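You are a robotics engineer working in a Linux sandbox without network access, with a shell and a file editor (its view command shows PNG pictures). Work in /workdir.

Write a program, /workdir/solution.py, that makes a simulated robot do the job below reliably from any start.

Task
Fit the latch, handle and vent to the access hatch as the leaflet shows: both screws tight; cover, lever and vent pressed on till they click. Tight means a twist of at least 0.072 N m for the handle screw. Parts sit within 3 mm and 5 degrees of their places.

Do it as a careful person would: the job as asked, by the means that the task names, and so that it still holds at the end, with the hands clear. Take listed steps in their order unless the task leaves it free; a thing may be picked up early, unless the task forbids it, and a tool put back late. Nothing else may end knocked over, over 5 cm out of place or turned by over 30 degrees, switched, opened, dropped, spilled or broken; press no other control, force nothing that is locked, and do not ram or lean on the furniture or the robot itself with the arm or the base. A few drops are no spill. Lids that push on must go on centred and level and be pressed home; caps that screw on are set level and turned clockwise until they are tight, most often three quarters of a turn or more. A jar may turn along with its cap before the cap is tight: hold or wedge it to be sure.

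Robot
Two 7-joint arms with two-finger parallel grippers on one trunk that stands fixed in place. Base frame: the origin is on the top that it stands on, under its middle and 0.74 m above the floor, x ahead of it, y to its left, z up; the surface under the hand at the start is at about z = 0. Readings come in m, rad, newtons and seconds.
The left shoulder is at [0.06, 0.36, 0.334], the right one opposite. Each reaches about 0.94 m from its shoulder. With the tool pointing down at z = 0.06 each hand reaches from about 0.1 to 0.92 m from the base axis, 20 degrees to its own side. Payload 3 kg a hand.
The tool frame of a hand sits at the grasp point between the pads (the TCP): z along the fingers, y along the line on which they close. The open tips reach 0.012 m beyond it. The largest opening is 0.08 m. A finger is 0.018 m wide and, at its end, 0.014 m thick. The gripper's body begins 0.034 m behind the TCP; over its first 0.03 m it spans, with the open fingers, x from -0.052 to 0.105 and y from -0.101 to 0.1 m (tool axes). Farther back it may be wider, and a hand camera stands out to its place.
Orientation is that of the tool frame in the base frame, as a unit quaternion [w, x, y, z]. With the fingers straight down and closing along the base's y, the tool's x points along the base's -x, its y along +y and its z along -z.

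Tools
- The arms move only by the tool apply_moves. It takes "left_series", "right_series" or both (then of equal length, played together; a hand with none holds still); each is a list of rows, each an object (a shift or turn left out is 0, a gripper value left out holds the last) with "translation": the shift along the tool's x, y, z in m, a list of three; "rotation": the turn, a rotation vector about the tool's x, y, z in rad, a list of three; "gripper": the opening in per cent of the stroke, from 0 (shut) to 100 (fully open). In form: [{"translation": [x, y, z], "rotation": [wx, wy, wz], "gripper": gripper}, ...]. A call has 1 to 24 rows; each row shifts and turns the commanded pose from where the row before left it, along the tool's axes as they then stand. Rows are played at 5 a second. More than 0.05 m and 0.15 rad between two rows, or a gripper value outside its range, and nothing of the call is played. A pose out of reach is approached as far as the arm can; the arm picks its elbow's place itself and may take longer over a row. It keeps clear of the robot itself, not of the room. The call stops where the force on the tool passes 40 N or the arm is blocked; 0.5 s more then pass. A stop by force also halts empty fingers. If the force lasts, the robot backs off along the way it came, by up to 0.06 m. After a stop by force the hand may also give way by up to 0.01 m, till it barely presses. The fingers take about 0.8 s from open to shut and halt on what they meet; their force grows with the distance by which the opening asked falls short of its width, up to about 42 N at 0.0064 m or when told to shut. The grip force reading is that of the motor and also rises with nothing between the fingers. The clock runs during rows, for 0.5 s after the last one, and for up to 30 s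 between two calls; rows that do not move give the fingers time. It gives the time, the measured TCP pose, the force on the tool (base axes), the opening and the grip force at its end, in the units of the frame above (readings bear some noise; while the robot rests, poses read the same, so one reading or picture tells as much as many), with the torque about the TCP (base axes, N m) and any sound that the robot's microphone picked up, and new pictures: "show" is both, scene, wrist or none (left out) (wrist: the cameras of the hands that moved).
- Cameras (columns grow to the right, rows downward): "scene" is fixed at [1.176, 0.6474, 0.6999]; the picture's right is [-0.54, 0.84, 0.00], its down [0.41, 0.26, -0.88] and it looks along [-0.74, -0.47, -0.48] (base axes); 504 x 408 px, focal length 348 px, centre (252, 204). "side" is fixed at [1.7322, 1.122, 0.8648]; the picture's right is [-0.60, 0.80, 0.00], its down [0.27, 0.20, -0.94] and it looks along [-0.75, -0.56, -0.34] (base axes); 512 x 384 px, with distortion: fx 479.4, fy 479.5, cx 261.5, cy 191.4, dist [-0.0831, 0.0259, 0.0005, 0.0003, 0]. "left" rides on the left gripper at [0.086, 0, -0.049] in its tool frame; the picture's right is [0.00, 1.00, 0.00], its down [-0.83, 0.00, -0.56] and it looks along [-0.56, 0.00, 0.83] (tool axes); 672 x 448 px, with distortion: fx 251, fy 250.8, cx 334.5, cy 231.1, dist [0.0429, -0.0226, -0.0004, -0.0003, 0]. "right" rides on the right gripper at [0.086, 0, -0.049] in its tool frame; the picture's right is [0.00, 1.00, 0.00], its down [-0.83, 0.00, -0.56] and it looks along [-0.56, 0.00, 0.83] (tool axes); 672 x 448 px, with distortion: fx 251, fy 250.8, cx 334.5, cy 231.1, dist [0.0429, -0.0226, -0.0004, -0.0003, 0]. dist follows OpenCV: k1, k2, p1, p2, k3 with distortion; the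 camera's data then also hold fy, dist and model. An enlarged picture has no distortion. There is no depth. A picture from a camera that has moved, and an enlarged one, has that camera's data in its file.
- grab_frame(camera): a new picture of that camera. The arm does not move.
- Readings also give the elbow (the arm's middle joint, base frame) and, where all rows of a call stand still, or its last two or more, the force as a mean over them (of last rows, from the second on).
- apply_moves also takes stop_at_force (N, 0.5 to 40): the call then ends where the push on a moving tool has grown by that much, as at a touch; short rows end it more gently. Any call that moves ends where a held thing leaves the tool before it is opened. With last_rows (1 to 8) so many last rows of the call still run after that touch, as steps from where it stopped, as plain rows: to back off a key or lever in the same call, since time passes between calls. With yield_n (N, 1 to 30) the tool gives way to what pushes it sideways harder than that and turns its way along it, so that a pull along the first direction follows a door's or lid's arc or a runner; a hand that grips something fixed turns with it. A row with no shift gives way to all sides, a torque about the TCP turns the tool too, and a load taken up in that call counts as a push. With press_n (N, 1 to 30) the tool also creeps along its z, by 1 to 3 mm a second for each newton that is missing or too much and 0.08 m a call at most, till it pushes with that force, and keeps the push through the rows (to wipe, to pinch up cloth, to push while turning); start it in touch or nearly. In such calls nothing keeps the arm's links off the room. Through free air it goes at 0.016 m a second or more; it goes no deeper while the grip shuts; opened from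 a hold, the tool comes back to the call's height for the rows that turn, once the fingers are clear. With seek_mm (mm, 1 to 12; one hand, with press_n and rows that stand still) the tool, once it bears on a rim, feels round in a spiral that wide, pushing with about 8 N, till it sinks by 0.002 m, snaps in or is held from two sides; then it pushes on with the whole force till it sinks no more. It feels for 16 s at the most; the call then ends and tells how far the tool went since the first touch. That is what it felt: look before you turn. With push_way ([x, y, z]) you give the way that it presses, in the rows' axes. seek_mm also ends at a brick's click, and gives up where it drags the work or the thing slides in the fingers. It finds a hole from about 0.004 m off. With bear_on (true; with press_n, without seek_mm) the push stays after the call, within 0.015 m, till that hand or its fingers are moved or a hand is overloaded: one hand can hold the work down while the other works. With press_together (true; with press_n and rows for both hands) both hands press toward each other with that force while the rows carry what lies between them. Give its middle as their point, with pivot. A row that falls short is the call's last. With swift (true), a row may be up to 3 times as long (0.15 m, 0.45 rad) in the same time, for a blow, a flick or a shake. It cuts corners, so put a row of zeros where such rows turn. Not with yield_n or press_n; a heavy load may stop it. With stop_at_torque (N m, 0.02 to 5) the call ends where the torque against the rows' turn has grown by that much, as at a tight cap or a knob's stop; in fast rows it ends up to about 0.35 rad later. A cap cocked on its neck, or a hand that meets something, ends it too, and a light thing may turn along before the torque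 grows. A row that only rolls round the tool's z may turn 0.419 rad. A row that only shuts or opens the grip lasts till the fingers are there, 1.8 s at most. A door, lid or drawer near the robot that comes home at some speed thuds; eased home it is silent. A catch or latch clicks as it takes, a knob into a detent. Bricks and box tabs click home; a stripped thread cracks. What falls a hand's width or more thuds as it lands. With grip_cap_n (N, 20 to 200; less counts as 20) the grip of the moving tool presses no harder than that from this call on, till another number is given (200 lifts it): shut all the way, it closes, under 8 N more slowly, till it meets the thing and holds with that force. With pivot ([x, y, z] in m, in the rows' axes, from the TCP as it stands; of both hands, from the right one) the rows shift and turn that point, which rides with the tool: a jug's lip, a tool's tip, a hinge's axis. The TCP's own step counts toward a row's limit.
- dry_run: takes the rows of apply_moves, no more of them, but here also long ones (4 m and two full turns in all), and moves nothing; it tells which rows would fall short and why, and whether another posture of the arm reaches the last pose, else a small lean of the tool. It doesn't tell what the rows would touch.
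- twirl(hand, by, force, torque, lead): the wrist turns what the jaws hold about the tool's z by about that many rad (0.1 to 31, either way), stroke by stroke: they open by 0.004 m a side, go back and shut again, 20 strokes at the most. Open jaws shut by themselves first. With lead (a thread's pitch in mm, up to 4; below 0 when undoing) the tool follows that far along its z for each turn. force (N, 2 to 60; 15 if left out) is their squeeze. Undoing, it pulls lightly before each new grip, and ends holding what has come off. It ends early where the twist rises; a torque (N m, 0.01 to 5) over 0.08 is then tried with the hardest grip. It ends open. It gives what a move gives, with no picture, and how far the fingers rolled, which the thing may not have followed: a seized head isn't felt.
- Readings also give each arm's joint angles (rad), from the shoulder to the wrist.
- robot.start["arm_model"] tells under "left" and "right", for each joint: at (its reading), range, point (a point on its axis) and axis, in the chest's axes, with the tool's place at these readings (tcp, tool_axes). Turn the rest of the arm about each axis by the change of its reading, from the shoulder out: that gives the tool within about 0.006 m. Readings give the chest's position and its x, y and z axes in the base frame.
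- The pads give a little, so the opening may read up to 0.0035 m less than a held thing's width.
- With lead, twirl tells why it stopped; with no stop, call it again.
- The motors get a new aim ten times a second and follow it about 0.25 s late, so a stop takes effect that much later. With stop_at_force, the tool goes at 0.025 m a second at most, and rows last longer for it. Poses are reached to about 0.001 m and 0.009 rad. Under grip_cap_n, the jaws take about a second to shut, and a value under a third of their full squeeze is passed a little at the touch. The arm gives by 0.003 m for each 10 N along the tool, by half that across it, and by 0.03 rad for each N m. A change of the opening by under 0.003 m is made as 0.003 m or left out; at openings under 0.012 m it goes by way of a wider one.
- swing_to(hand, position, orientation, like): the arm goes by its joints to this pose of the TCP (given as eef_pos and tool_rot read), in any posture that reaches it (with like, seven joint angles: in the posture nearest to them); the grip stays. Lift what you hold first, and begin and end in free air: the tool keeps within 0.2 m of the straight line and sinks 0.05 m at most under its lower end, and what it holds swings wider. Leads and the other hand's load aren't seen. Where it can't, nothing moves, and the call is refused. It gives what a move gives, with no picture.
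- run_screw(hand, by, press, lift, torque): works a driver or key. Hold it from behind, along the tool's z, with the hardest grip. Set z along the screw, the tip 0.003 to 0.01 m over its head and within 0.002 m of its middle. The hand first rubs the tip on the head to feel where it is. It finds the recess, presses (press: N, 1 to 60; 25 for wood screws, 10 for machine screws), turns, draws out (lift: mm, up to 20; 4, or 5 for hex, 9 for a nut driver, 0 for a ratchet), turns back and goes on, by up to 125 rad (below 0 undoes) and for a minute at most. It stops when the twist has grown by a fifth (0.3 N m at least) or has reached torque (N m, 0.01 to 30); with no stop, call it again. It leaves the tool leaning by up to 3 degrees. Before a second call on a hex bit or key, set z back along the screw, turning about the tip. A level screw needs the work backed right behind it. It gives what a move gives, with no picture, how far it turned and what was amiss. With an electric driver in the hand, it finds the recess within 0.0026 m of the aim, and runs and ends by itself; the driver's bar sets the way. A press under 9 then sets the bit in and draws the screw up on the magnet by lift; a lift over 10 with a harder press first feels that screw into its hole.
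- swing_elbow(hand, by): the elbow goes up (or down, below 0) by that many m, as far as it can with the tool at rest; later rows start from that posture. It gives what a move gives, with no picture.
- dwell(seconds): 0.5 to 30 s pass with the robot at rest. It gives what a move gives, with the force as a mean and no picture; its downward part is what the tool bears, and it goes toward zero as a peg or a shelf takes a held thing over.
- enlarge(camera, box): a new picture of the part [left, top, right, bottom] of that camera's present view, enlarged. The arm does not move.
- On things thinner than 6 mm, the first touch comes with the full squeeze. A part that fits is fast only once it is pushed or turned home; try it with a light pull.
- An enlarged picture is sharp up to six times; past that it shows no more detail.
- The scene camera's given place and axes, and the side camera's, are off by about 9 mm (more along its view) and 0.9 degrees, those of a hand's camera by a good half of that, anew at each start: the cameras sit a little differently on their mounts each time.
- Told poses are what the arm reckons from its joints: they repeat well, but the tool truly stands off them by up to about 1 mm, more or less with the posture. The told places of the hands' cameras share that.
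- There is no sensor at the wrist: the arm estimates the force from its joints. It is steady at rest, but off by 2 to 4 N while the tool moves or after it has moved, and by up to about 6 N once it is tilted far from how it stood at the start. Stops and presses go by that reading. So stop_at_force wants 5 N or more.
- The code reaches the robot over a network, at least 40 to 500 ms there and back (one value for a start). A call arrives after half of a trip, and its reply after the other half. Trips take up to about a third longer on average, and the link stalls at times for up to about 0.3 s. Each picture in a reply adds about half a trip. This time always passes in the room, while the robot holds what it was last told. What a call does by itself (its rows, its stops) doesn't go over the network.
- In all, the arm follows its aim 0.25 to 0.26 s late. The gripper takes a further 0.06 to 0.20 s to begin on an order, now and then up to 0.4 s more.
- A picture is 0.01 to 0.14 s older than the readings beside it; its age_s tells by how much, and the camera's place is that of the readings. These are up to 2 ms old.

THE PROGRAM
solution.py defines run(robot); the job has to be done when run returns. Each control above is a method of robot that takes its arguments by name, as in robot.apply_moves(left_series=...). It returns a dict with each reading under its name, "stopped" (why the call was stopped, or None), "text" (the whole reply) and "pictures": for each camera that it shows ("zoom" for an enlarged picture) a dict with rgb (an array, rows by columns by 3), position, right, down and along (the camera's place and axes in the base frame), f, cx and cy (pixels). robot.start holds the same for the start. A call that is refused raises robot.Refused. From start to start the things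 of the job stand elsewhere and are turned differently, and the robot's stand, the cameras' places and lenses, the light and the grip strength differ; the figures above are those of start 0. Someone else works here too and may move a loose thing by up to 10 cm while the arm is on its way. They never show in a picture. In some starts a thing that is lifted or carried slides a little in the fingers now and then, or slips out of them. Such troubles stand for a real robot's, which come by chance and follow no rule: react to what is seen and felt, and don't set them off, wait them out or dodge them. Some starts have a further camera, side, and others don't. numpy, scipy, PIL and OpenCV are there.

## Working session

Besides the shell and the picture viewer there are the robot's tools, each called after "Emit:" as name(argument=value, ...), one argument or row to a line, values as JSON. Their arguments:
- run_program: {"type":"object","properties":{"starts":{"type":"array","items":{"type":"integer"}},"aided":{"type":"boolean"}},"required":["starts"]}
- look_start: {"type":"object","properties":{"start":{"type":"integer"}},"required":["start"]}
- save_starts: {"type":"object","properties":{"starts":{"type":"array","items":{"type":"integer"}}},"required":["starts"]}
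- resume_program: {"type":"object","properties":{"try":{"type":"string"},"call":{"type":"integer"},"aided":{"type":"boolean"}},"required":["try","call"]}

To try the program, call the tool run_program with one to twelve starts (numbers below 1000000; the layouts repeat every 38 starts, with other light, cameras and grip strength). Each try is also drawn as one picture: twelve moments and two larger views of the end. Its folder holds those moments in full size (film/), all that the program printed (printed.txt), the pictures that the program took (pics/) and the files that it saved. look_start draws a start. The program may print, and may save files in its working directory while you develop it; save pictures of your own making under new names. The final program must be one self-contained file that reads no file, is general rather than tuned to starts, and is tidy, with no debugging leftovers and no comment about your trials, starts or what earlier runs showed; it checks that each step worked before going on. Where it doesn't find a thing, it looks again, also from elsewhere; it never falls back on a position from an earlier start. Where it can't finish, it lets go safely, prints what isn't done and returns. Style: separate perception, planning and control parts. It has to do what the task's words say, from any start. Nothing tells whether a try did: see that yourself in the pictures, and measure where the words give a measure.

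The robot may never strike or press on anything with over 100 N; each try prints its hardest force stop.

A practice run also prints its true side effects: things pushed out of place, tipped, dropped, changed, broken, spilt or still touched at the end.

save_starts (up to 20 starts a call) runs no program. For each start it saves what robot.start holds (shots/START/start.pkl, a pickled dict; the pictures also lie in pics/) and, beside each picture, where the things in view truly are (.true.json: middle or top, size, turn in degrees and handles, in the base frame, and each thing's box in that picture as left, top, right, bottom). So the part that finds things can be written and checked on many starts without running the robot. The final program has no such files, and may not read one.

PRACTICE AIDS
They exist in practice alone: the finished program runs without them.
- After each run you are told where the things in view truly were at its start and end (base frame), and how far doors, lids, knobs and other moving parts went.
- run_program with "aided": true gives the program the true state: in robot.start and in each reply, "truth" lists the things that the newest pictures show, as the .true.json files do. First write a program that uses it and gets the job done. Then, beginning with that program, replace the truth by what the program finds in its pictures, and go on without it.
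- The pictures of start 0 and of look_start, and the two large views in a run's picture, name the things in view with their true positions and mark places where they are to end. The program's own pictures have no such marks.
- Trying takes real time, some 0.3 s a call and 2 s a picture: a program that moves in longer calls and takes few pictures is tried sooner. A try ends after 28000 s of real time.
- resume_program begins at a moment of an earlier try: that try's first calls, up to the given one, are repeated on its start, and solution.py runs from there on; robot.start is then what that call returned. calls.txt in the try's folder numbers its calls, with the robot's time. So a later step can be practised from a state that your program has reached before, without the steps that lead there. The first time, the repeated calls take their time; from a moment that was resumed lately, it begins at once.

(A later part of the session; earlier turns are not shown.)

```bash
cd /workdir; cat src/c_perception.py src/d_kinematics.py
```

```text
# ======================================================================================
# Perception: pictures and model matching
# ======================================================================================

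class Picture:
    """A picture without distortion. Its true place is the told one times the mount's error."""

    def __init__(self, data, mount=None):
        self.rgb = np.ascontiguousarray(data["rgb"])
        self.focal, self.centre = data["f"], np.array([data["cx"], data["cy"]])
        if "dist" in data:
            matrix = np.array([[data["f"], 0, data["cx"]], [0, data["fy"], data["cy"]], [0, 0, 1]])
            plain = np.array([[data["f"], 0, data["cx"]], [0, data["f"], data["cy"]], [0, 0, 1]])
            self.rgb = cv2.undistort(self.rgb, matrix, np.array(data["dist"], float), None, plain)
        self.centre = self.centre - 0.5
        axes = Rotation.from_matrix(np.column_stack([data["right"], data["down"], data["along"]])).as_matrix()
        self.told = frame(data["position"], axes)
        self.mount = np.eye(4) if mount is None else mount
        self.size = np.array(self.rgb.shape[1::-1])
        self.in_the_way = []
        self.tones = cv2.GaussianBlur(tones_of(self.rgb), (0, 0), 0.7)

    @property
    def pose(self):
        return self.told @ self.mount

    def project(self, points, pose=None):
        local = apply(inverse(self.pose if pose is None else pose), points)
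        depth = np.maximum(local[..., 2], 1e-3)
        return self.centre + self.focal * local[..., :2] / depth[..., None], depth

    def shows(self, pixels, margin=3):
        return np.all((pixels > margin) & (pixels < self.size - 1 - margin), -1)

    def ray(self, pixels):
        pixels = np.asarray(pixels, float)
        local = np.concatenate([(pixels - self.centre) / self.focal, np.ones(pixels.shape[:-1] + (1,))], -1)
        return unit(local) @ self.pose[:3, :3].T


def tones_of(rgb):
    """Brightness and two hues on a logarithmic scale, so that steps do not depend on the light."""
    log = np.log(rgb.astype(np.float32) + 12)
    mixing = np.array([[0.3, 0.5, 0.2], [1, 0, -1], [-0.5, 1, -0.5]], np.float32)
    return log @ mixing.T


def sample(image, pixels):
    """The image's values at an array of pixels (..., 2)."""
    shape = pixels.shape[:-1]
    points = pixels.reshape(-1, 2).astype(np.float32)
    width = 1024
    padded = np.zeros((-(-max(len(points), 1) // width) * width, 2), np.float32)
    padded[:len(points)] = points
    values = cv2.remap(image, padded.reshape(-1, width, 2), None, cv2.INTER_LINEAR, borderMode=cv2.BORDER_REPLICATE)
    return values.reshape((-1,) + image.shape[2:])[:len(points)].reshape(shape + image.shape[2:])


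def hidden(points, eye, solids, grow=0.0):
    """Which points are hidden from the eye. Unless it is grown, a solid does not hide what lies in it."""
    blocked = np.zeros(len(points), bool)
    if not len(points):
        return blocked
    middle = points.mean(0)
    spread = np.linalg.norm(points - middle, axis=1).max()
    sight = eye - middle
    for is_round, pose, half in solids:
        offset = pose[:3, 3] - middle
        nearest = np.clip(offset @ sight / (sight @ sight), 0, 1) * sight
        if np.linalg.norm(offset - nearest) > spread + np.linalg.norm(half) + grow:
            continue
        start = (points - pose[:3, 3]) @ pose[:3, :3]
        way = (eye - points) @ pose[:3, :3]
        way[np.abs(way) < 1e-9] = 1e-9
        size = half + grow
        ends = np.sort([(-size - start) / way, (size - start) / way], 0)
        enter, leave = ends[0].max(1), ends[1].min(1)
        if is_round:
            a, b = np.sum(way[:, :2] ** 2, 1), np.sum(start[:, :2] * way[:, :2], 1)
            root = np.sqrt(np.maximum(b * b - a * (np.sum(start[:, :2] ** 2, 1) - size[0] ** 2), 0))
            enter, leave = np.maximum(enter, (-b - root) / a), np.minimum(leave, (-b + root) / a)
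        crossing = (enter < leave) & (leave > 0) & (enter < 1)
        blocked |= crossing if grow else crossing & ~is_inside(is_round, half + 0.3 * MM, start)
    return blocked


def visible_edges(shape, eye):
    """The edge points seen from an eye in the shape's frame: points, tangents, darker sides, weights."""
    points, tangents, first, second, darker, radius = shape.columns()
    sight = unit(eye - points)
    facing_first, facing_second = np.sum(sight * first, 1), np.sum(sight * second, 1)
    outline = facing_first * facing_second < 0
    across = unit(np.cross(tangents, sight))
    across *= np.sign(np.sum(across * (first + second), 1))[:, None]
    points = points + radius[:, None] * np.where(outline[:, None], across, unit(first + second))
    crease = np.select([radius < 1.1 * MM, radius < 2.2 * MM], [1.0, 0.3], 0.0)
    weights = np.where(outline, 1.0, crease * (facing_first > 0.12) * (facing_second > 0))
    weights = weights * np.linalg.norm(np.cross(tangents, sight), axis=1)
    keep = weights > 0.05
    keep[keep] = ~hidden(points[keep], eye, shape.solids)
    return points[keep], tangents[keep], darker[keep], weights[keep]


class EdgeMatches:
    """For each edge point of a shape that a picture shows, the picture's edges near it."""

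    FAINT = 0.022

    def __init__(self, picture, camera, shape, pose, reach, blockers):
        eye = camera[:3, 3]
        points, tangents, darker, weights = visible_edges(shape, apply(inverse(pose), eye))
        points, tangents, darker = apply(pose, points), tangents @ pose[:3, :3].T, darker @ pose[:3, :3].T
        pixels, depth = picture.project(points, camera)
        keep = picture.shows(pixels)
        keep[keep] = ~hidden(points[keep], eye, blockers, -0.5 * MM)
        keep[keep] = ~hidden(points[keep], eye, picture.in_the_way, 0.8 * MM)
        self.share = weights[keep].sum() / max(weights.sum(), 1e-9)
        self.points, self.weights, self.pixels = points[keep], weights[keep], pixels[keep]
        self.scale = picture.focal / (np.median(depth[keep]) if keep.any() else 1.0)
        along = unit(picture.project(self.points + tangents[keep] * 1e-4, camera)[0] - self.pixels)
        self.normals = along[:, ::-1] * (-1, 1)
        toward_dark = picture.project(self.points + darker[keep] * 1e-4, camera)[0] - self.pixels
        polarity = np.sign(np.sum(toward_dark * self.normals, 1)) * np.any(darker[keep] != 0, 1)
        axial = -np.sum(self.normals * (self.pixels - picture.centre), 1) / picture.focal
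        self.slopes = np.column_stack([self.normals, axial]) @ camera[:3, :3].T * (picture.focal / depth[keep])[:, None]
        self.find_edges(picture, along, polarity, max(reach * self.scale, 3.0),
                        np.clip(shape.spacing * self.scale / 4, 0.7, 3.0))

    def find_edges(self, picture, along, polarity, reach, width):
        steps = np.arange(-math.ceil(reach) - 2, math.ceil(reach) + 3, dtype=float)
        lines = self.pixels[:, None] + steps[:, None] * self.normals[:, None]
        profile = sum(sample(picture.tones, lines + side * width * along[:, None]) for side in (-1, 0, 1)) / 3
        slope = (profile[:, 2:] - profile[:, :-2]) / 2
        strength = np.linalg.norm(slope, axis=2)
        strength[slope[:, :, 0] * polarity[:, None] > 0] = 0
        before, peak, after = strength[:, :-2], strength[:, 1:-1], strength[:, 2:]
        is_peak = (peak > before) & (peak >= after) & picture.shows(lines[:, 2:-2], 1)
        self.offsets = steps[2:-2] + np.where(is_peak, (before - after) / np.minimum(
            2 * (before + after - 2 * peak), -1e-9), 0)
        self.strength = np.where(is_peak, peak, 0)
        self.belief = self.strength ** 2 / (self.strength ** 2 + self.FAINT ** 2)

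    def pull(self, expected, blur):
        """Where each point's edge most likely lies, and how sure that is."""
        near = self.belief * np.exp(-0.5 * ((self.offsets - expected[:, None]) / blur) ** 2)
        votes = near * np.sqrt(self.strength) + 1e-12
        best = near.max(1)
        return np.sum(votes * self.offsets, 1) / votes.sum(1), best / (best + 0.15)

    def support(self, blur):
        """The weighted count of the points that have an edge at their place, and of all points."""
        best = np.max(self.belief * np.exp(-0.5 * (self.offsets / blur) ** 2), 1)
        return float(best @ self.weights), float(self.weights.sum())


def twist_slopes(matches, pivot):
    """How the matches' pixels move with a shift and a turn about the pivot, in the pivot's axes."""
    axes = pivot[:3, :3]
    return np.hstack([matches.slopes @ axes, np.cross(matches.points - pivot[:3, 3], matches.slopes) @ axes])


def twisted(pivot, twist):
    """The motion that a twist about the pivot stands for."""
    return pivot @ frame(twist[:3], rotation_of(twist[3:])) @ inverse(pivot)


def spread(x, y, z, roll, pitch, yaw):
    """How far a pose may be off: three shifts in millimetres and three turns in degrees."""
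    return np.maximum([x * MM, y * MM, z * MM, roll * DEG, pitch * DEG, yaw * DEG], 1e-6)


class Fit:
    """Refines a shape's pose on pictures, and with mount_spread also the error of the camera's mount.

    The pose moves about the pivot, as far as its spread allows. Each place from which the
    pictures were taken may be off by what the arm's readings are.
    """

    ARM_ERROR = spread(0.4, 0.4, 0.4, 0.05, 0.05, 0.05)
    FINEST = 0.15 * MM

    def __init__(self, pictures, shape, pose, pose_spread, reach, blockers=(), pivot=None, mount_spread=None):
        self.pictures, self.shape, self.blockers, self.first_pose = pictures, shape, blockers, pose
        self.pivot = frame(apply(pose, shape.corners().mean(0))) if pivot is None else pivot
        places = [tuple(np.round(p.told[:3, 3] / (3 * MM))) for p in pictures]
        self.stations = [sorted(set(places)).index(place) for place in places]
        count = len(set(places))
        spreads = [pose_spread, np.full(6, 1e-6) if mount_spread is None else mount_spread]
        self.stiffness = np.concatenate(spreads + [self.ARM_ERROR if count > 1 else np.full(6, 1e-6)] * count) ** -2.0
        self.state = np.zeros(len(self.stiffness))
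        self.information = np.diag(self.stiffness)
        while reach > 0.5 * MM:
            self.improve(reach, reach / 2.5)
            reach /= 2.5
        self.improve(0.5 * MM, 0.4 * MM)
        final = self.matches(1 * MM)
        counts = np.array([m.support(max(1.0, 0.35 * MM * m.scale)) for m in final])
        self.score = counts[:, 0].sum() / max(counts[:, 1].sum(), 8)
        self.share = max(m.share for m in final)

    @property
    def pose(self):
        return twisted(self.pivot, self.state[:6]) @ self.first_pose

    @property
    def mount_change(self):
        return twisted(np.eye(4), self.state[6:12])

    def camera(self, index):
        own = self.state[12 + 6 * self.stations[index]:][:6]
        return self.pictures[index].pose @ self.mount_change @ twisted(np.eye(4), own)

    def matches(self, reach):
        return [EdgeMatches(p, self.camera(i), self.shape, self.pose, reach, self.blockers)
                for i, p in enumerate(self.pictures)]

    def improve(self, reach, next_reach):
        matches = self.matches(reach)
        slopes = []
        for i, m in enumerate(matches):
            rows = np.zeros((len(m.points), len(self.state)))
            rows[:, :6] = twist_slopes(m, moved(self.pivot, self.pivot[:3, :3] @ self.state[:3]))
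            rows[:, 6:12] = rows[:, 12 + 6 * self.stations[i]:][:, :6] = -twist_slopes(m, self.camera(i))
            slopes.append(rows)
        step = np.zeros(len(self.state))
        for blur in np.geomspace(reach / 2, max(next_reach / 2.5, self.FINEST), 5):
            self.information, pull = np.diag(self.stiffness), -self.stiffness * self.state
            for m, rows in zip(matches, slopes):
                width = max(blur * m.scale, 1.0)
                target, sure = m.pull(rows @ step, width)
                weights = sure * m.weights * min(1.0, 120 / max(m.weights.sum(), 1)) / (0.6 * width) ** 2
                self.information += rows.T @ (rows * weights[:, None])
                pull += rows.T @ (weights * target)
            step = np.linalg.solve(self.information, pull)
        self.state += step


# ======================================================================================
# Planning: the arms
# ======================================================================================

def angle_about(axis, a, b):
    """The turn about an axis that takes the vectors a to the vectors b."""
    return np.arctan2(np.cross(a, b) @ axis, np.sum(a * b, -1) - (a @ axis) * (b @ axis))


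def angles_about_two(first, second, a, b):
    """Both ways to take a to b by a turn about the second axis and then one about the first.

    The axes are at right angles. Each way comes with the mask of the rows for which it exists.
    """
    along_first, along_second = b @ first, a @ second
    rest = np.sum(a * a, -1) - along_first ** 2 - along_second ** 2
    across = np.sqrt(np.maximum(rest, 0))[:, None] * np.cross(first, second)
    middle = along_first[:, None] * first + along_second[:, None] * second
    return [(angle_about(first, c, b), angle_about(second, a, c), rest > 0)
            for c in (middle + across, middle - across)]


class Arm:
    """Kinematics of one arm, with its links as rows of spheres."""

    def __init__(self, start, side):
        model = start["arm_model"][side]
        chest = frame(start["chest position"], np.array(start["chest axes"]).T)
        self.side = side
        self.low, self.high = np.array(model["range"]).T
        self.axes = unit(np.array(model["axis"]) @ chest[:3, :3].T)
        self.points = apply(chest, model["point"])
        self.tool = chest @ frame(model["tcp"], Rotation.from_matrix(np.array(model["tool_axes"]).T).as_matrix())
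        straight = self.links(-np.array([model["at"]]))[0]
        self.axes = np.array([straight[i + 1, :3, :3] @ self.axes[i] for i in range(7)])
        self.points = np.array([apply(straight[i + 1], self.points[i]) for i in range(7)])
        self.tool = straight[7] @ self.tool
        self.shoulder, self.elbow, self.wrist = shoulder, elbow, wrist = self.points[[1, 3, 5]]
        upper, fore, across = self.axes[2], self.axes[4], self.axes[3]
        flange = apply(self.tool, (0, 0, -0.21))
        spheres = ([(0, shoulder - EZ * d, 0.085) for d in (0.1, 0.2, 0.28)]
                   + [(1, shoulder + self.axes[1] * d, 0.07) for d in (-0.06, 0.06)]
                   + [(2, shoulder + upper * np.sign(upper @ (elbow - shoulder)) * d, 0.068) for d in (0.1, 0.17, 0.24)]
                   + [(3, elbow + across * d, 0.062) for d in (-0.055, 0.055)]
                   + [(5, wrist - fore * np.sign(fore @ (wrist - elbow)) * d, 0.066) for d in (0.3, 0.23, 0.16)]
                   + [(5, wrist - fore * np.sign(fore @ (wrist - elbow)) * d + self.axes[5] * side, 0.056)
                      for d in (0.09, 0) for side in (-0.07, 0, 0.07)]
                   + [(6, flange + self.tool[:3, 2] * d, 0.052) for d in (-0.035, 0.01)])
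        self.sphere_links = np.array([link for link, _, _ in spheres])
        self.sphere_points = np.array([[*point, 1] for _, point, _ in spheres])
        self.radii = np.array([radius for _, _, radius in spheres])

    def links(self, joints):
        """For each posture, the motions of the foot and the seven links from the zero posture."""
        poses = np.tile(np.eye(4), (len(joints), 8, 1, 1))
        for i in range(7):
            step = np.tile(np.eye(4), (len(joints), 1, 1))
            step[:, :3, :3] = rotations(self.axes[i], joints[:, i])
            step[:, :3, 3] = self.points[i] - step[:, :3, :3] @ self.points[i]
            poses[:, i + 1] = poses[:, i] @ step
        return poses

    def forward(self, joints):
        return self.links(np.array([joints]))[0, 7] @ self.tool

    def postures(self, pose, last=None):
        """The elbow-bent postures within the joint ranges that put the tool at the pose."""
        if last is None:
            last = np.arange(self.low[6] + 0.03, self.high[6], 0.06)
        motion = pose @ inverse(self.tool)
        seen = apply(inverse(motion), self.shoulder) - self.points[6]
        seen = rotations(self.axes[6], last) @ seen + self.points[6] - self.wrist
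        upper, fore = self.shoulder - self.elbow, self.wrist - self.elbow
        cosine = (upper @ upper + fore @ fore - np.sum(seen ** 2, -1)) / (
            2 * np.linalg.norm(upper) * np.linalg.norm(fore))
        reached = np.abs(cosine) < 1
        last, seen = last[reached], seen[reached]
        bend = wrap(angle_about(self.axes[3], fore, upper) - np.arccos(cosine[reached]))
        found = [np.zeros((0, 7))]
        wanted = rotations(self.axes[3], -bend) @ upper - fore
        for fifth, sixth, exists in angles_about_two(self.axes[4], self.axes[5], seen, wanted):
            below = (rotations(self.axes[3], bend) @ rotations(self.axes[4], fifth)
                     @ rotations(self.axes[5], sixth) @ rotations(self.axes[6], last))
            above = motion[:3, :3] @ below.transpose(0, 2, 1)
            along = np.tile(self.axes[2], (len(last), 1))
            for first, second, _ in angles_about_two(self.axes[0], self.axes[1], along, above @ self.axes[2]):
                rest = rotations(self.axes[1], -second) @ rotations(self.axes[0], -first) @ above
                third = angle_about(self.axes[2], self.axes[1], rest @ self.axes[1])
                found.append(np.column_stack([first, second, third, bend, fifth, sixth, last])[exists])
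        found = np.vstack(found)
        return found[np.all((found > self.low) & (found < self.high), 1)]

    def spheres(self, links):
        """The centres of the spheres that wrap the arm, for each posture."""
        return np.einsum("nkij,kj->nki", links[:, self.sphere_links, :3], self.sphere_points)

    def slack(self, joints):
        """How far the postures are from the ends of the joint ranges."""
        return np.minimum(joints - self.low, self.high - joints).min(-1)

    def strain(self, joints):
        """A cost for postures near the ends of the ranges, stretched out or twisted round."""
        near_end = np.maximum(0.45 - self.slack(joints), 0) / 0.45
        stretched = np.maximum(1.0 - joints[:, 3], 0)
        twisted_round = np.maximum(np.abs(joints[:, [2, 4]]) - 1.4, 0).sum(1) + 3 * np.maximum(0.1 - joints[:, 5], 0)
        return 1.2 * near_end ** 2 + 2 * stretched + twisted_round + 0.1 * np.abs(joints[:, [2, 4]]).sum(1)
```

```bash
cd /workdir; cat src/e_planning.py src/f_choices.py
```

```text
# ======================================================================================
# Planning: clearance and routes
# ======================================================================================

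class Trouble(Exception):
    """A step did not work as it was planned."""


class Thing:
    """A part with its last known pose, which is None while it is lost or held."""

    def __init__(self, name, kind, pose=None):
        self.name, self.kind, self.pose = name, kind, pose
        self.fitted = False

    @property
    def middle(self):
        return apply(self.pose, self.kind.middle)


class World:
    """What is known about the room."""

    MAST = (False, shift(-0.03, 0, 0.5), np.array([0.11, 0.07, 0.5]))
    UNSEEN = (False, shift(0.5, 0, 0), np.array([1.0, 1.2, 0.22]))
    BENCH_TOP = np.array([[-0.2, -0.1], [0.57, 0.27]])

    def __init__(self):
        self.bench = None
        self.things = []
        self.arms = {}

    def solids(self, without=()):
        """The holders and the things, as far as they can hide something."""
        if self.bench is None:
            return []
        return HOLDERS.placed(self.bench) + [solid for thing in self.things if thing.pose is not None
                                             and thing not in without for solid in thing.kind.shape.placed(thing.pose)]

    def obstacles(self, side, without=()):
        fixed = [self.UNSEEN] if self.bench is None else SURROUNDINGS.placed(self.bench)
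        others = [solid for other, solids in self.arms.items() if other != side for solid in solids]
        return Solids(fixed + [self.MAST] + others + self.solids(without))

    def overhang(self, points):
        """How far points lie beyond the edge of the bench."""
        local = apply(inverse(self.bench), points)[..., :2]
        return np.maximum(self.BENCH_TOP[0] - local, local - self.BENCH_TOP[1]).max(-1)


class Solids:
    """Boxes and cylinders, with the distances of other things from them."""

    FAR = 0.04

    def __init__(self, placed):
        self.round, self.poses, self.halves = (np.array(column) for column in zip(*placed))

    def distances(self, points):
        axes = self.poses[:, :3, :3]
        local = points @ np.hstack(list(axes)) - np.einsum("oj,oji->oi", self.poses[:, :3, 3], axes).ravel()
        local = np.abs(local).reshape(points.shape[:-1] + (-1, 3))
        local[..., self.round, 0] = np.hypot(local[..., self.round, 0], local[..., self.round, 1])
        local[..., self.round, 1] = 0
        beyond = local - self.halves
        return np.linalg.norm(np.maximum(beyond, 0), axis=-1) + np.minimum(beyond.max(-1), 0)

    def extents(self, index, axes):
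        sizes = np.abs(axes) * self.halves[index, None]
        return sizes[..., 2] + np.where(self.round[index, None], np.hypot(sizes[..., 0], sizes[..., 1]),
                                        sizes[..., 0] + sizes[..., 1])

    def gaps(self, others, poses):
        """For each pose of the other solids and each of these, at least how far it is from all of ours."""
        placed = np.asarray(poses)[:, None] @ others.poses
        gaps = self.distances(placed[..., :3, 3]) - np.linalg.norm(others.halves, axis=1)[:, None]
        n, k, o = np.nonzero(gaps < self.FAR)
        theirs = placed[n, k, :3, :3].transpose(0, 2, 1) @ self.poses[o, :3, :3]
        offset = np.einsum("pj,pji->pi", placed[n, k, :3, 3] - self.poses[o, :3, 3], self.poses[o, :3, :3])
        ours = np.broadcast_to(np.eye(3), theirs.shape)
        crossed = np.cross(ours[:, :, None], theirs[:, None]).reshape(-1, 9, 3) + 1e-7
        axes = unit(np.concatenate([ours, theirs, crossed, offset[:, None] * (1, 1, 0) + 1e-7], 1))
        apart = (np.abs(np.sum(axes * offset[:, None], -1)) - self.extents(o, axes)
                 - others.extents(k, axes @ theirs.transpose(0, 2, 1)))
        gaps[n, k, o] = np.maximum(gaps[n, k, o], apart.max(1))
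        return np.minimum(gaps.min(-1), self.FAR)


@functools.lru_cache(maxsize=None)
def hand_solids(millimetres):
    return Solids(hand_shape(millimetres * MM).solids)


class Space:
    """The room that one arm has, with its fingers at some opening and maybe a load between them.

    A load is a kind and its pose in the tool frame.
    """

    BODY_MARGIN = np.where(np.arange(len(hand_shape(0).solids)) < 8, 0, 3 * MM)
    ARM_MARGIN = 8 * MM
    FREE = 12 * MM

    def __init__(self, world, arm, opening, load=None, without=()):
        self.world, self.arm, self.load = world, arm, load
        self.obstacles = world.obstacles(arm.side, without)
        self.hand = hand_solids(round(opening / MM))
        self.carried = None if load is None else Solids(load[0].shape.placed(load[1]))

    def hand_gaps(self, poses):
        return (self.obstacles.gaps(self.hand, poses) - self.BODY_MARGIN).min(1)

    def gaps(self, poses):
        gaps = self.hand_gaps(poses)
        return gaps if self.load is None else np.minimum(gaps, self.obstacles.gaps(self.carried, poses).min(1))

    def arm_gaps(self, joints):
        """The clearance of the links from the room, and of forearm and hand from the arm's own foot."""
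        arm, links = self.arm, self.arm.links(joints)
        centres, tools = arm.spheres(links), links[:, 7] @ arm.tool
        moving, lower, outer = arm.sphere_links >= 2, arm.sphere_links <= 2, arm.sphere_links >= 5
        room = self.obstacles.distances(centres[:, moving]).min(-1) - arm.radii[moving]
        own = (np.linalg.norm(centres[:, outer, None] - centres[:, None, arm.sphere_links <= 1], axis=-1)
               - arm.radii[outer, None] - arm.radii[arm.sphere_links <= 1])
        in_tool = (centres[:, lower] - tools[:, None, :3, 3]) @ tools[:, :3, :3]
        hand = self.hand.distances(in_tool).min(-1) - arm.radii[lower]
        return np.min([room.min(1), own.min((1, 2)), hand.min(1)], 0) - self.ARM_MARGIN

    def postures(self, *poses):
        """Postures at the first pose from which the arm can glide through the others, and their costs."""
        later = None
        for index, pose in reversed(list(enumerate(poses))):
            joints = self.arm.postures(pose)
            joints = joints[self.arm.slack(joints) > 0.04]
            joints = joints[self.arm_gaps(joints) > 0] if len(joints) else joints
            costs = self.arm.strain(joints)
            if later is not None and len(joints):
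                distance, angle = difference(pose, poses[index + 1])
                steps = np.abs(joints[:, None] - later[0]).max(-1)
                costs = np.maximum(costs, np.where(steps < 0.2 + 6 * distance + 1.5 * angle, later[1], np.inf).min(1))
            later = joints[costs < np.inf], costs[costs < np.inf]
            if not len(later[0]):
                break
        return later

    def best_posture(self, now, *poses):
        """The best of these postures for an arm that comes from the given one, and its cost."""
        joints, costs = self.postures(*poses)
        if not len(joints):
            return None, np.inf
        costs = costs + 0.3 * np.abs(joints - now).max(1) + 0.1 * np.linalg.norm(joints - now, axis=1)
        return joints[np.argmin(costs)], costs.min()

    def lifted(self, pose, least=0.0):
        """The pose raised till the hand is in free air, or None."""
        poses = np.array([moved(pose, EZ * height) for height in np.arange(least, least + 0.16, 0.01)])
        free = np.nonzero(self.gaps(poses) > self.FREE + 4 * MM)[0]
        return poses[free[0]] if len(free) else None

    def can_swing(self, a, b):
        shares = np.linspace(0, 1, 3 + int(np.abs(b - a).sum() / 0.06))
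        joints = a + shares[:, None] * (b - a)
        tools = self.arm.links(joints)[:, 7] @ self.arm.tool
        places = tools[:, :3, 3]
        line = places[0] + shares[:, None] * (places[-1] - places[0])
        if np.linalg.norm(places - line, axis=1).max() > 0.16 or places[:, 2].min() < line[:, 2].min() - 0.04:
            return False
        if self.load is not None:
            overhang, leans = self.world.overhang(places), np.arccos(-tools[:, 2, 2].clip(-1, 1))
            if overhang.max() > max(overhang[[0, -1]].max() + 5 * MM, -0.04):
                return False
            if leans.max() > leans[[0, -1]].max() + 25 * DEG:
                return False
        for gaps, wanted in ((self.gaps(tools), self.FREE), (self.arm_gaps(joints), 0)):
            if gaps.min() < min(wanted, gaps[0] - 1 * MM):
                return False
        return True

    def stops_between(self, a, b, random):
        """Postures that a route may pass through, in ever wider batches."""
        ends = [self.arm.forward(a), self.arm.forward(b)]
        for wide in (0, 0, 0.5, 1, 1, 1.5, 1.5):
            batch = []
            for share, height in itertools.product((0, 0.25, 0.5, 0.75, 1), (0.04, 0.12)):
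                near = np.clip(a + share * (b - a) + random.normal(0, 0.5 * wide, 7), self.arm.low, self.arm.high)
                pose = self.arm.forward(near)
                pose[:3, 3] = blend(*ends, share)[:3, 3] + random.normal(0, 0.01 + 0.05 * wide, 3)
                pose[2, 3] = max(pose[2, 3], 0.05) + height * (1 + wide)
                pose = self.lifted(pose)
                joints = [] if pose is None else self.postures(pose)[0]
                if len(joints):
                    batch.append(joints[np.argmin(np.linalg.norm(joints - near, axis=1))])
            yield batch

    def route(self, a, b):
        """The postures to swing through from a to b, or None."""
        if self.can_swing(a, b):
            return [b]
        nodes, checked = [a, b], {(0, 1): False}
        for batch in self.stops_between(a, b, np.random.default_rng(1)):
            nodes += batch
            heights = np.array([self.arm.forward(node)[2, 3] for node in nodes])
            costs = 0.8 + 1.35 * np.abs(np.array(nodes)[:, None] - nodes).max(-1) + 2 * heights
            while True:
                for edge, passable in checked.items():
                    costs[edge] = costs[edge] if passable else np.inf
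                before = csgraph.dijkstra(costs, indices=0, return_predecessors=True)[1]
                if before[1] < 0:
                    break
                chain = [1]
                while chain[0]:
                    chain.insert(0, before[chain[0]])
                for i, j in zip(chain, chain[1:]):
                    if (i, j) not in checked:
                        checked[i, j] = self.can_swing(nodes[i], nodes[j])
                    if not checked[i, j]:
                        break
                else:
                    return [nodes[i] for i in chain[1:]]
        return None


# ======================================================================================
# Planning: views and grasps
# ======================================================================================

def downward(yaw, pitch=0.0):
    """The tool pointing down with its camera facing along yaw; pitch turns the camera downward."""
    return rotations(EZ, yaw) @ rotations(EY, pitch) @ np.diag([-1.0, 1.0, -1.0])


def bearing(azimuth, slant):
    """The direction that leans from straight up toward the azimuth."""
    return np.array([math.sin(slant) * math.cos(azimuth), math.sin(slant) * math.sin(azimuth), math.cos(slant)])


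def cheapest(space, now, options, limit=12):
    """Of options (cost, poses, anything), the best that the arm can reach: total cost, posture, option."""
    best, reached = (np.inf, None, None), 0
    for option in sorted(options, key=lambda option: option[0]):
        if option[0] >= best[0] or reached >= limit:
            break
        posture, cost = space.best_posture(now, *option[1])
        reached += posture is not None
        if option[0] + cost < best[0]:
            best = option[0] + cost, posture, option
    return best


def plan_view(hand, points, distance, slant=28 * DEG, earlier=(), azimuth=None, without=()):
    """A tool pose and posture that show the points well, and from another side than earlier eyes did."""
    space, solids, middle = hand.space(), hand.world.solids(without), points.mean(0)
    offset = place_of(hand.told_mount)
    options = []
    for around, lean, scale in itertools.product(np.arange(16) * math.pi / 8, (0, -14 * DEG, 14 * DEG), (1, 1.4, 1.9)):
        way = bearing(around, slant + lean)
        eye = middle + way * distance * scale
        cost = 5 * hidden(points, eye, solids).mean() + abs(lean) + 1.5 * (scale - 1)
        cost += sum(4 * max(0.0, 0.8 - angle_between(way, other - middle)) for other in earlier)
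        cost += 0 if azimuth is None else 2 * abs(wrap(around - azimuth))
        rotation = downward(around + math.pi, max(0.0, 26 * DEG - slant - lean) + min(0.0, 45 * DEG - slant - lean))
        pose = frame(eye - rotation @ offset, rotation)
        options.append((cost + 0.2 * difference(pose, hand.pose)[1], [pose]))
    free = space.gaps([option[1][0] for option in options]) > Space.FREE + 5 * MM
    _, posture, option = cheapest(space, hand.joints, itertools.compress(options, free))
    if posture is None:
        raise Trouble("there is no place to look from")
    return option[1][0], posture


def plan_rest(hand):
    """A pose high over the arm's own foot, out of the other arm's way."""
    side = np.sign(hand.arm.shoulder[1])
    return frame(hand.arm.shoulder + (0.27, 0.14 * side, 0.17), downward(0.5 * side))


class Grasps:
    """All the ways to hold a kind of part: tool poses in its frame, with their widths and costs."""

    TIP = 12 * MM

    def __init__(self, kind):
        rows = []
        own = Solids(kind.shape.solids)
        for rank, (point, axis, width, past) in enumerate(kind.pinches):
            spots = [(0, depth) for depth in np.linspace(3 * MM, self.TIP - past, 7 if past < 9 * MM else 1)]
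            spots += [(side * 4.5 * MM, depth * MM) for side in (-1, 1) for depth in (5, 8.4) if 0 < past < 9 * MM]
            for sign, angle, (across, depth) in itertools.product((1, -1), np.arange(48) * 7.5 * DEG, spots):
                rotation = rotations(axis, angle) @ axes_from(-EZ if axis[2] == 0 else EX, sign * axis)
                shallow = (depth - 3 * MM) / max(self.TIP - past - 3 * MM, 1 * MM)
                rows.append((frame(point - rotation @ (across, 0, depth), rotation), width,
                             0.3 * rank + 0.8 * shallow ** 2 + 40 * abs(across)))
        self.poses, self.widths, self.costs = (np.array(column) for column in zip(*rows))
        for width in set(self.widths):
            these = self.widths == width
            gaps = own.gaps(hand_solids(round(width / MM + 3)), self.poses[these])[:, 4:].min(1)
            pads = own.gaps(hand_solids(round(width / MM + 3)), self.poses[these])[:, :4].min(1)
            self.costs[these] += np.where((gaps > 1 * MM) & (pads > 0.8 * MM), 0, np.inf)


@functools.lru_cache(maxsize=None)
def grasps_of(kind):
    return Grasps(kind)


Reach = collections.namedtuple("Reach", "cost symmetry opening tool out over joints")


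class Access:
    """The ways in which a hand can get at a part that is at some pose, to take it or to leave it there.

    Empty, the hand comes from "out" or goes there; with the part it passes through "over".
    The part travels the given way for its last stretch.
    """

    def __init__(self, hand, kind, pose, grasps, play, without=(), way=-0.03 * EZ, wanted=True):
        self.hand, self.kind, self.pose, self.grasps, self.way = hand, kind, pose, grasps, way
        self.without, self.solved = without, {}
        self.openings = np.minimum(grasps.widths + play, hand.FULL_OPENING)
        self.tools = pose @ np.array(kind.symmetries)[None] @ grasps.poses[:, None]
        lean, roll = np.arccos(-self.tools[..., 2, 2].clip(-1, 1)), np.arcsin(np.abs(self.tools[..., 2, 1]).clip(0, 1))
        possible = (lean < 62 * DEG) & (roll < (12 if kind.is_round else 40) * DEG)
        possible &= (np.isfinite(grasps.costs) & wanted)[:, None]
        self.costs = np.where(possible, 0.6 * (lean / (30 * DEG)) ** 2 + 2 * roll, np.inf)
        for opening in set(self.openings):
            these = possible & (self.openings == opening)[:, None]
            if these.any():
                self.costs[these] += self.tightness(opening, self.tools[these])

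    def tightness(self, opening, tools):
        space = Space(self.hand.world, self.hand.arm, opening, None, self.without)
        gaps = space.obstacles.gaps(space.hand, tools) - Space.BODY_MARGIN
        tips, body = gaps[:, :4].min(1), gaps[:, 4:].min(1)
        cost = 0.4 * np.maximum(1 - tips / (2 * MM), 0) + 0.5 * np.maximum(1 - body / (6 * MM), 0)
        return np.where((tips > 0.5 * MM) & (body > 0), cost, np.inf)

    def way_out(self, space, tool):
        """The poses by which the empty hand gets clear: straight up, or first back along the fingers."""
        part = Solids(self.kind.shape.placed(self.pose))
        for back in (0, 0.025, 0.045):
            turning = tool @ shift(z=-back)
            poses = [blend(tool, turning, share) for share in (0.25, 0.5, 0.75)]
            poses += [moved(turning, EZ * height) for height in np.arange(0, 0.17, 0.01)]
            gaps = np.minimum(space.hand_gaps(poses), part.gaps(space.hand, poses).min(1))
            free = np.nonzero(gaps[6:] > Space.FREE + 4 * MM)[0]
            if len(free) and gaps[:6 + free[0]].min() > 0.3 * MM:
                return [turning, poses[6 + free[0]]] if back else [poses[6 + free[0]]]
        return None

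    def solve(self, index):
        """The best reach with one of the grasps, or None."""
        if index not in self.solved:
            hand, best = self.hand, None
            empty = Space(hand.world, hand.arm, self.openings[index], None, self.without)
            loaded = Space(hand.world, hand.arm, self.grasps.widths[index],
                           (self.kind, inverse(self.grasps.poses[index])), self.without)
            facing = [difference(tool, hand.pose)[1] for tool in self.tools[index]]
            for copy in np.argsort(self.costs[index] + 0.3 * np.array(facing)):
                tool, prior = self.tools[index, copy], self.costs[index, copy]
                if prior + 0.3 * facing[copy] >= (np.inf if best is None else best.cost):
                    break
                if not len(empty.postures(tool)[0]):
                    continue
                out, over = self.way_out(empty, tool), loaded.lifted(moved(tool, -self.way))
                if out is None or over is None:
                    continue
                cost = prior + empty.best_posture(hand.joints, out[-1], tool, over)[1]
                if cost < (np.inf if best is None else best.cost):
                    best = Reach(cost, self.kind.symmetries[copy], self.openings[index], tool, out, over, index)
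            self.solved[index] = best
        return self.solved[index]


def best_transfer(source, target, patience=60):
    """The cost and the two reaches of the best grasp that serves at both places, or None."""
    priors = source.grasps.costs + source.costs.min(1) + target.costs.min(1)
    best, found = None, 0
    for index in np.argsort(priors)[:min(patience, np.isfinite(priors).sum())]:
        if best is not None and (priors[index] > best[0] - 0.5 or found > 7):
            break
        first = source.solve(index)
        second = first and target.solve(index)
        if second:
            found += 1
            cost = source.grasps.costs[index] + first.cost + second.cost
            best = (cost, first, second) if best is None or cost < best[0] else best
    return best
```

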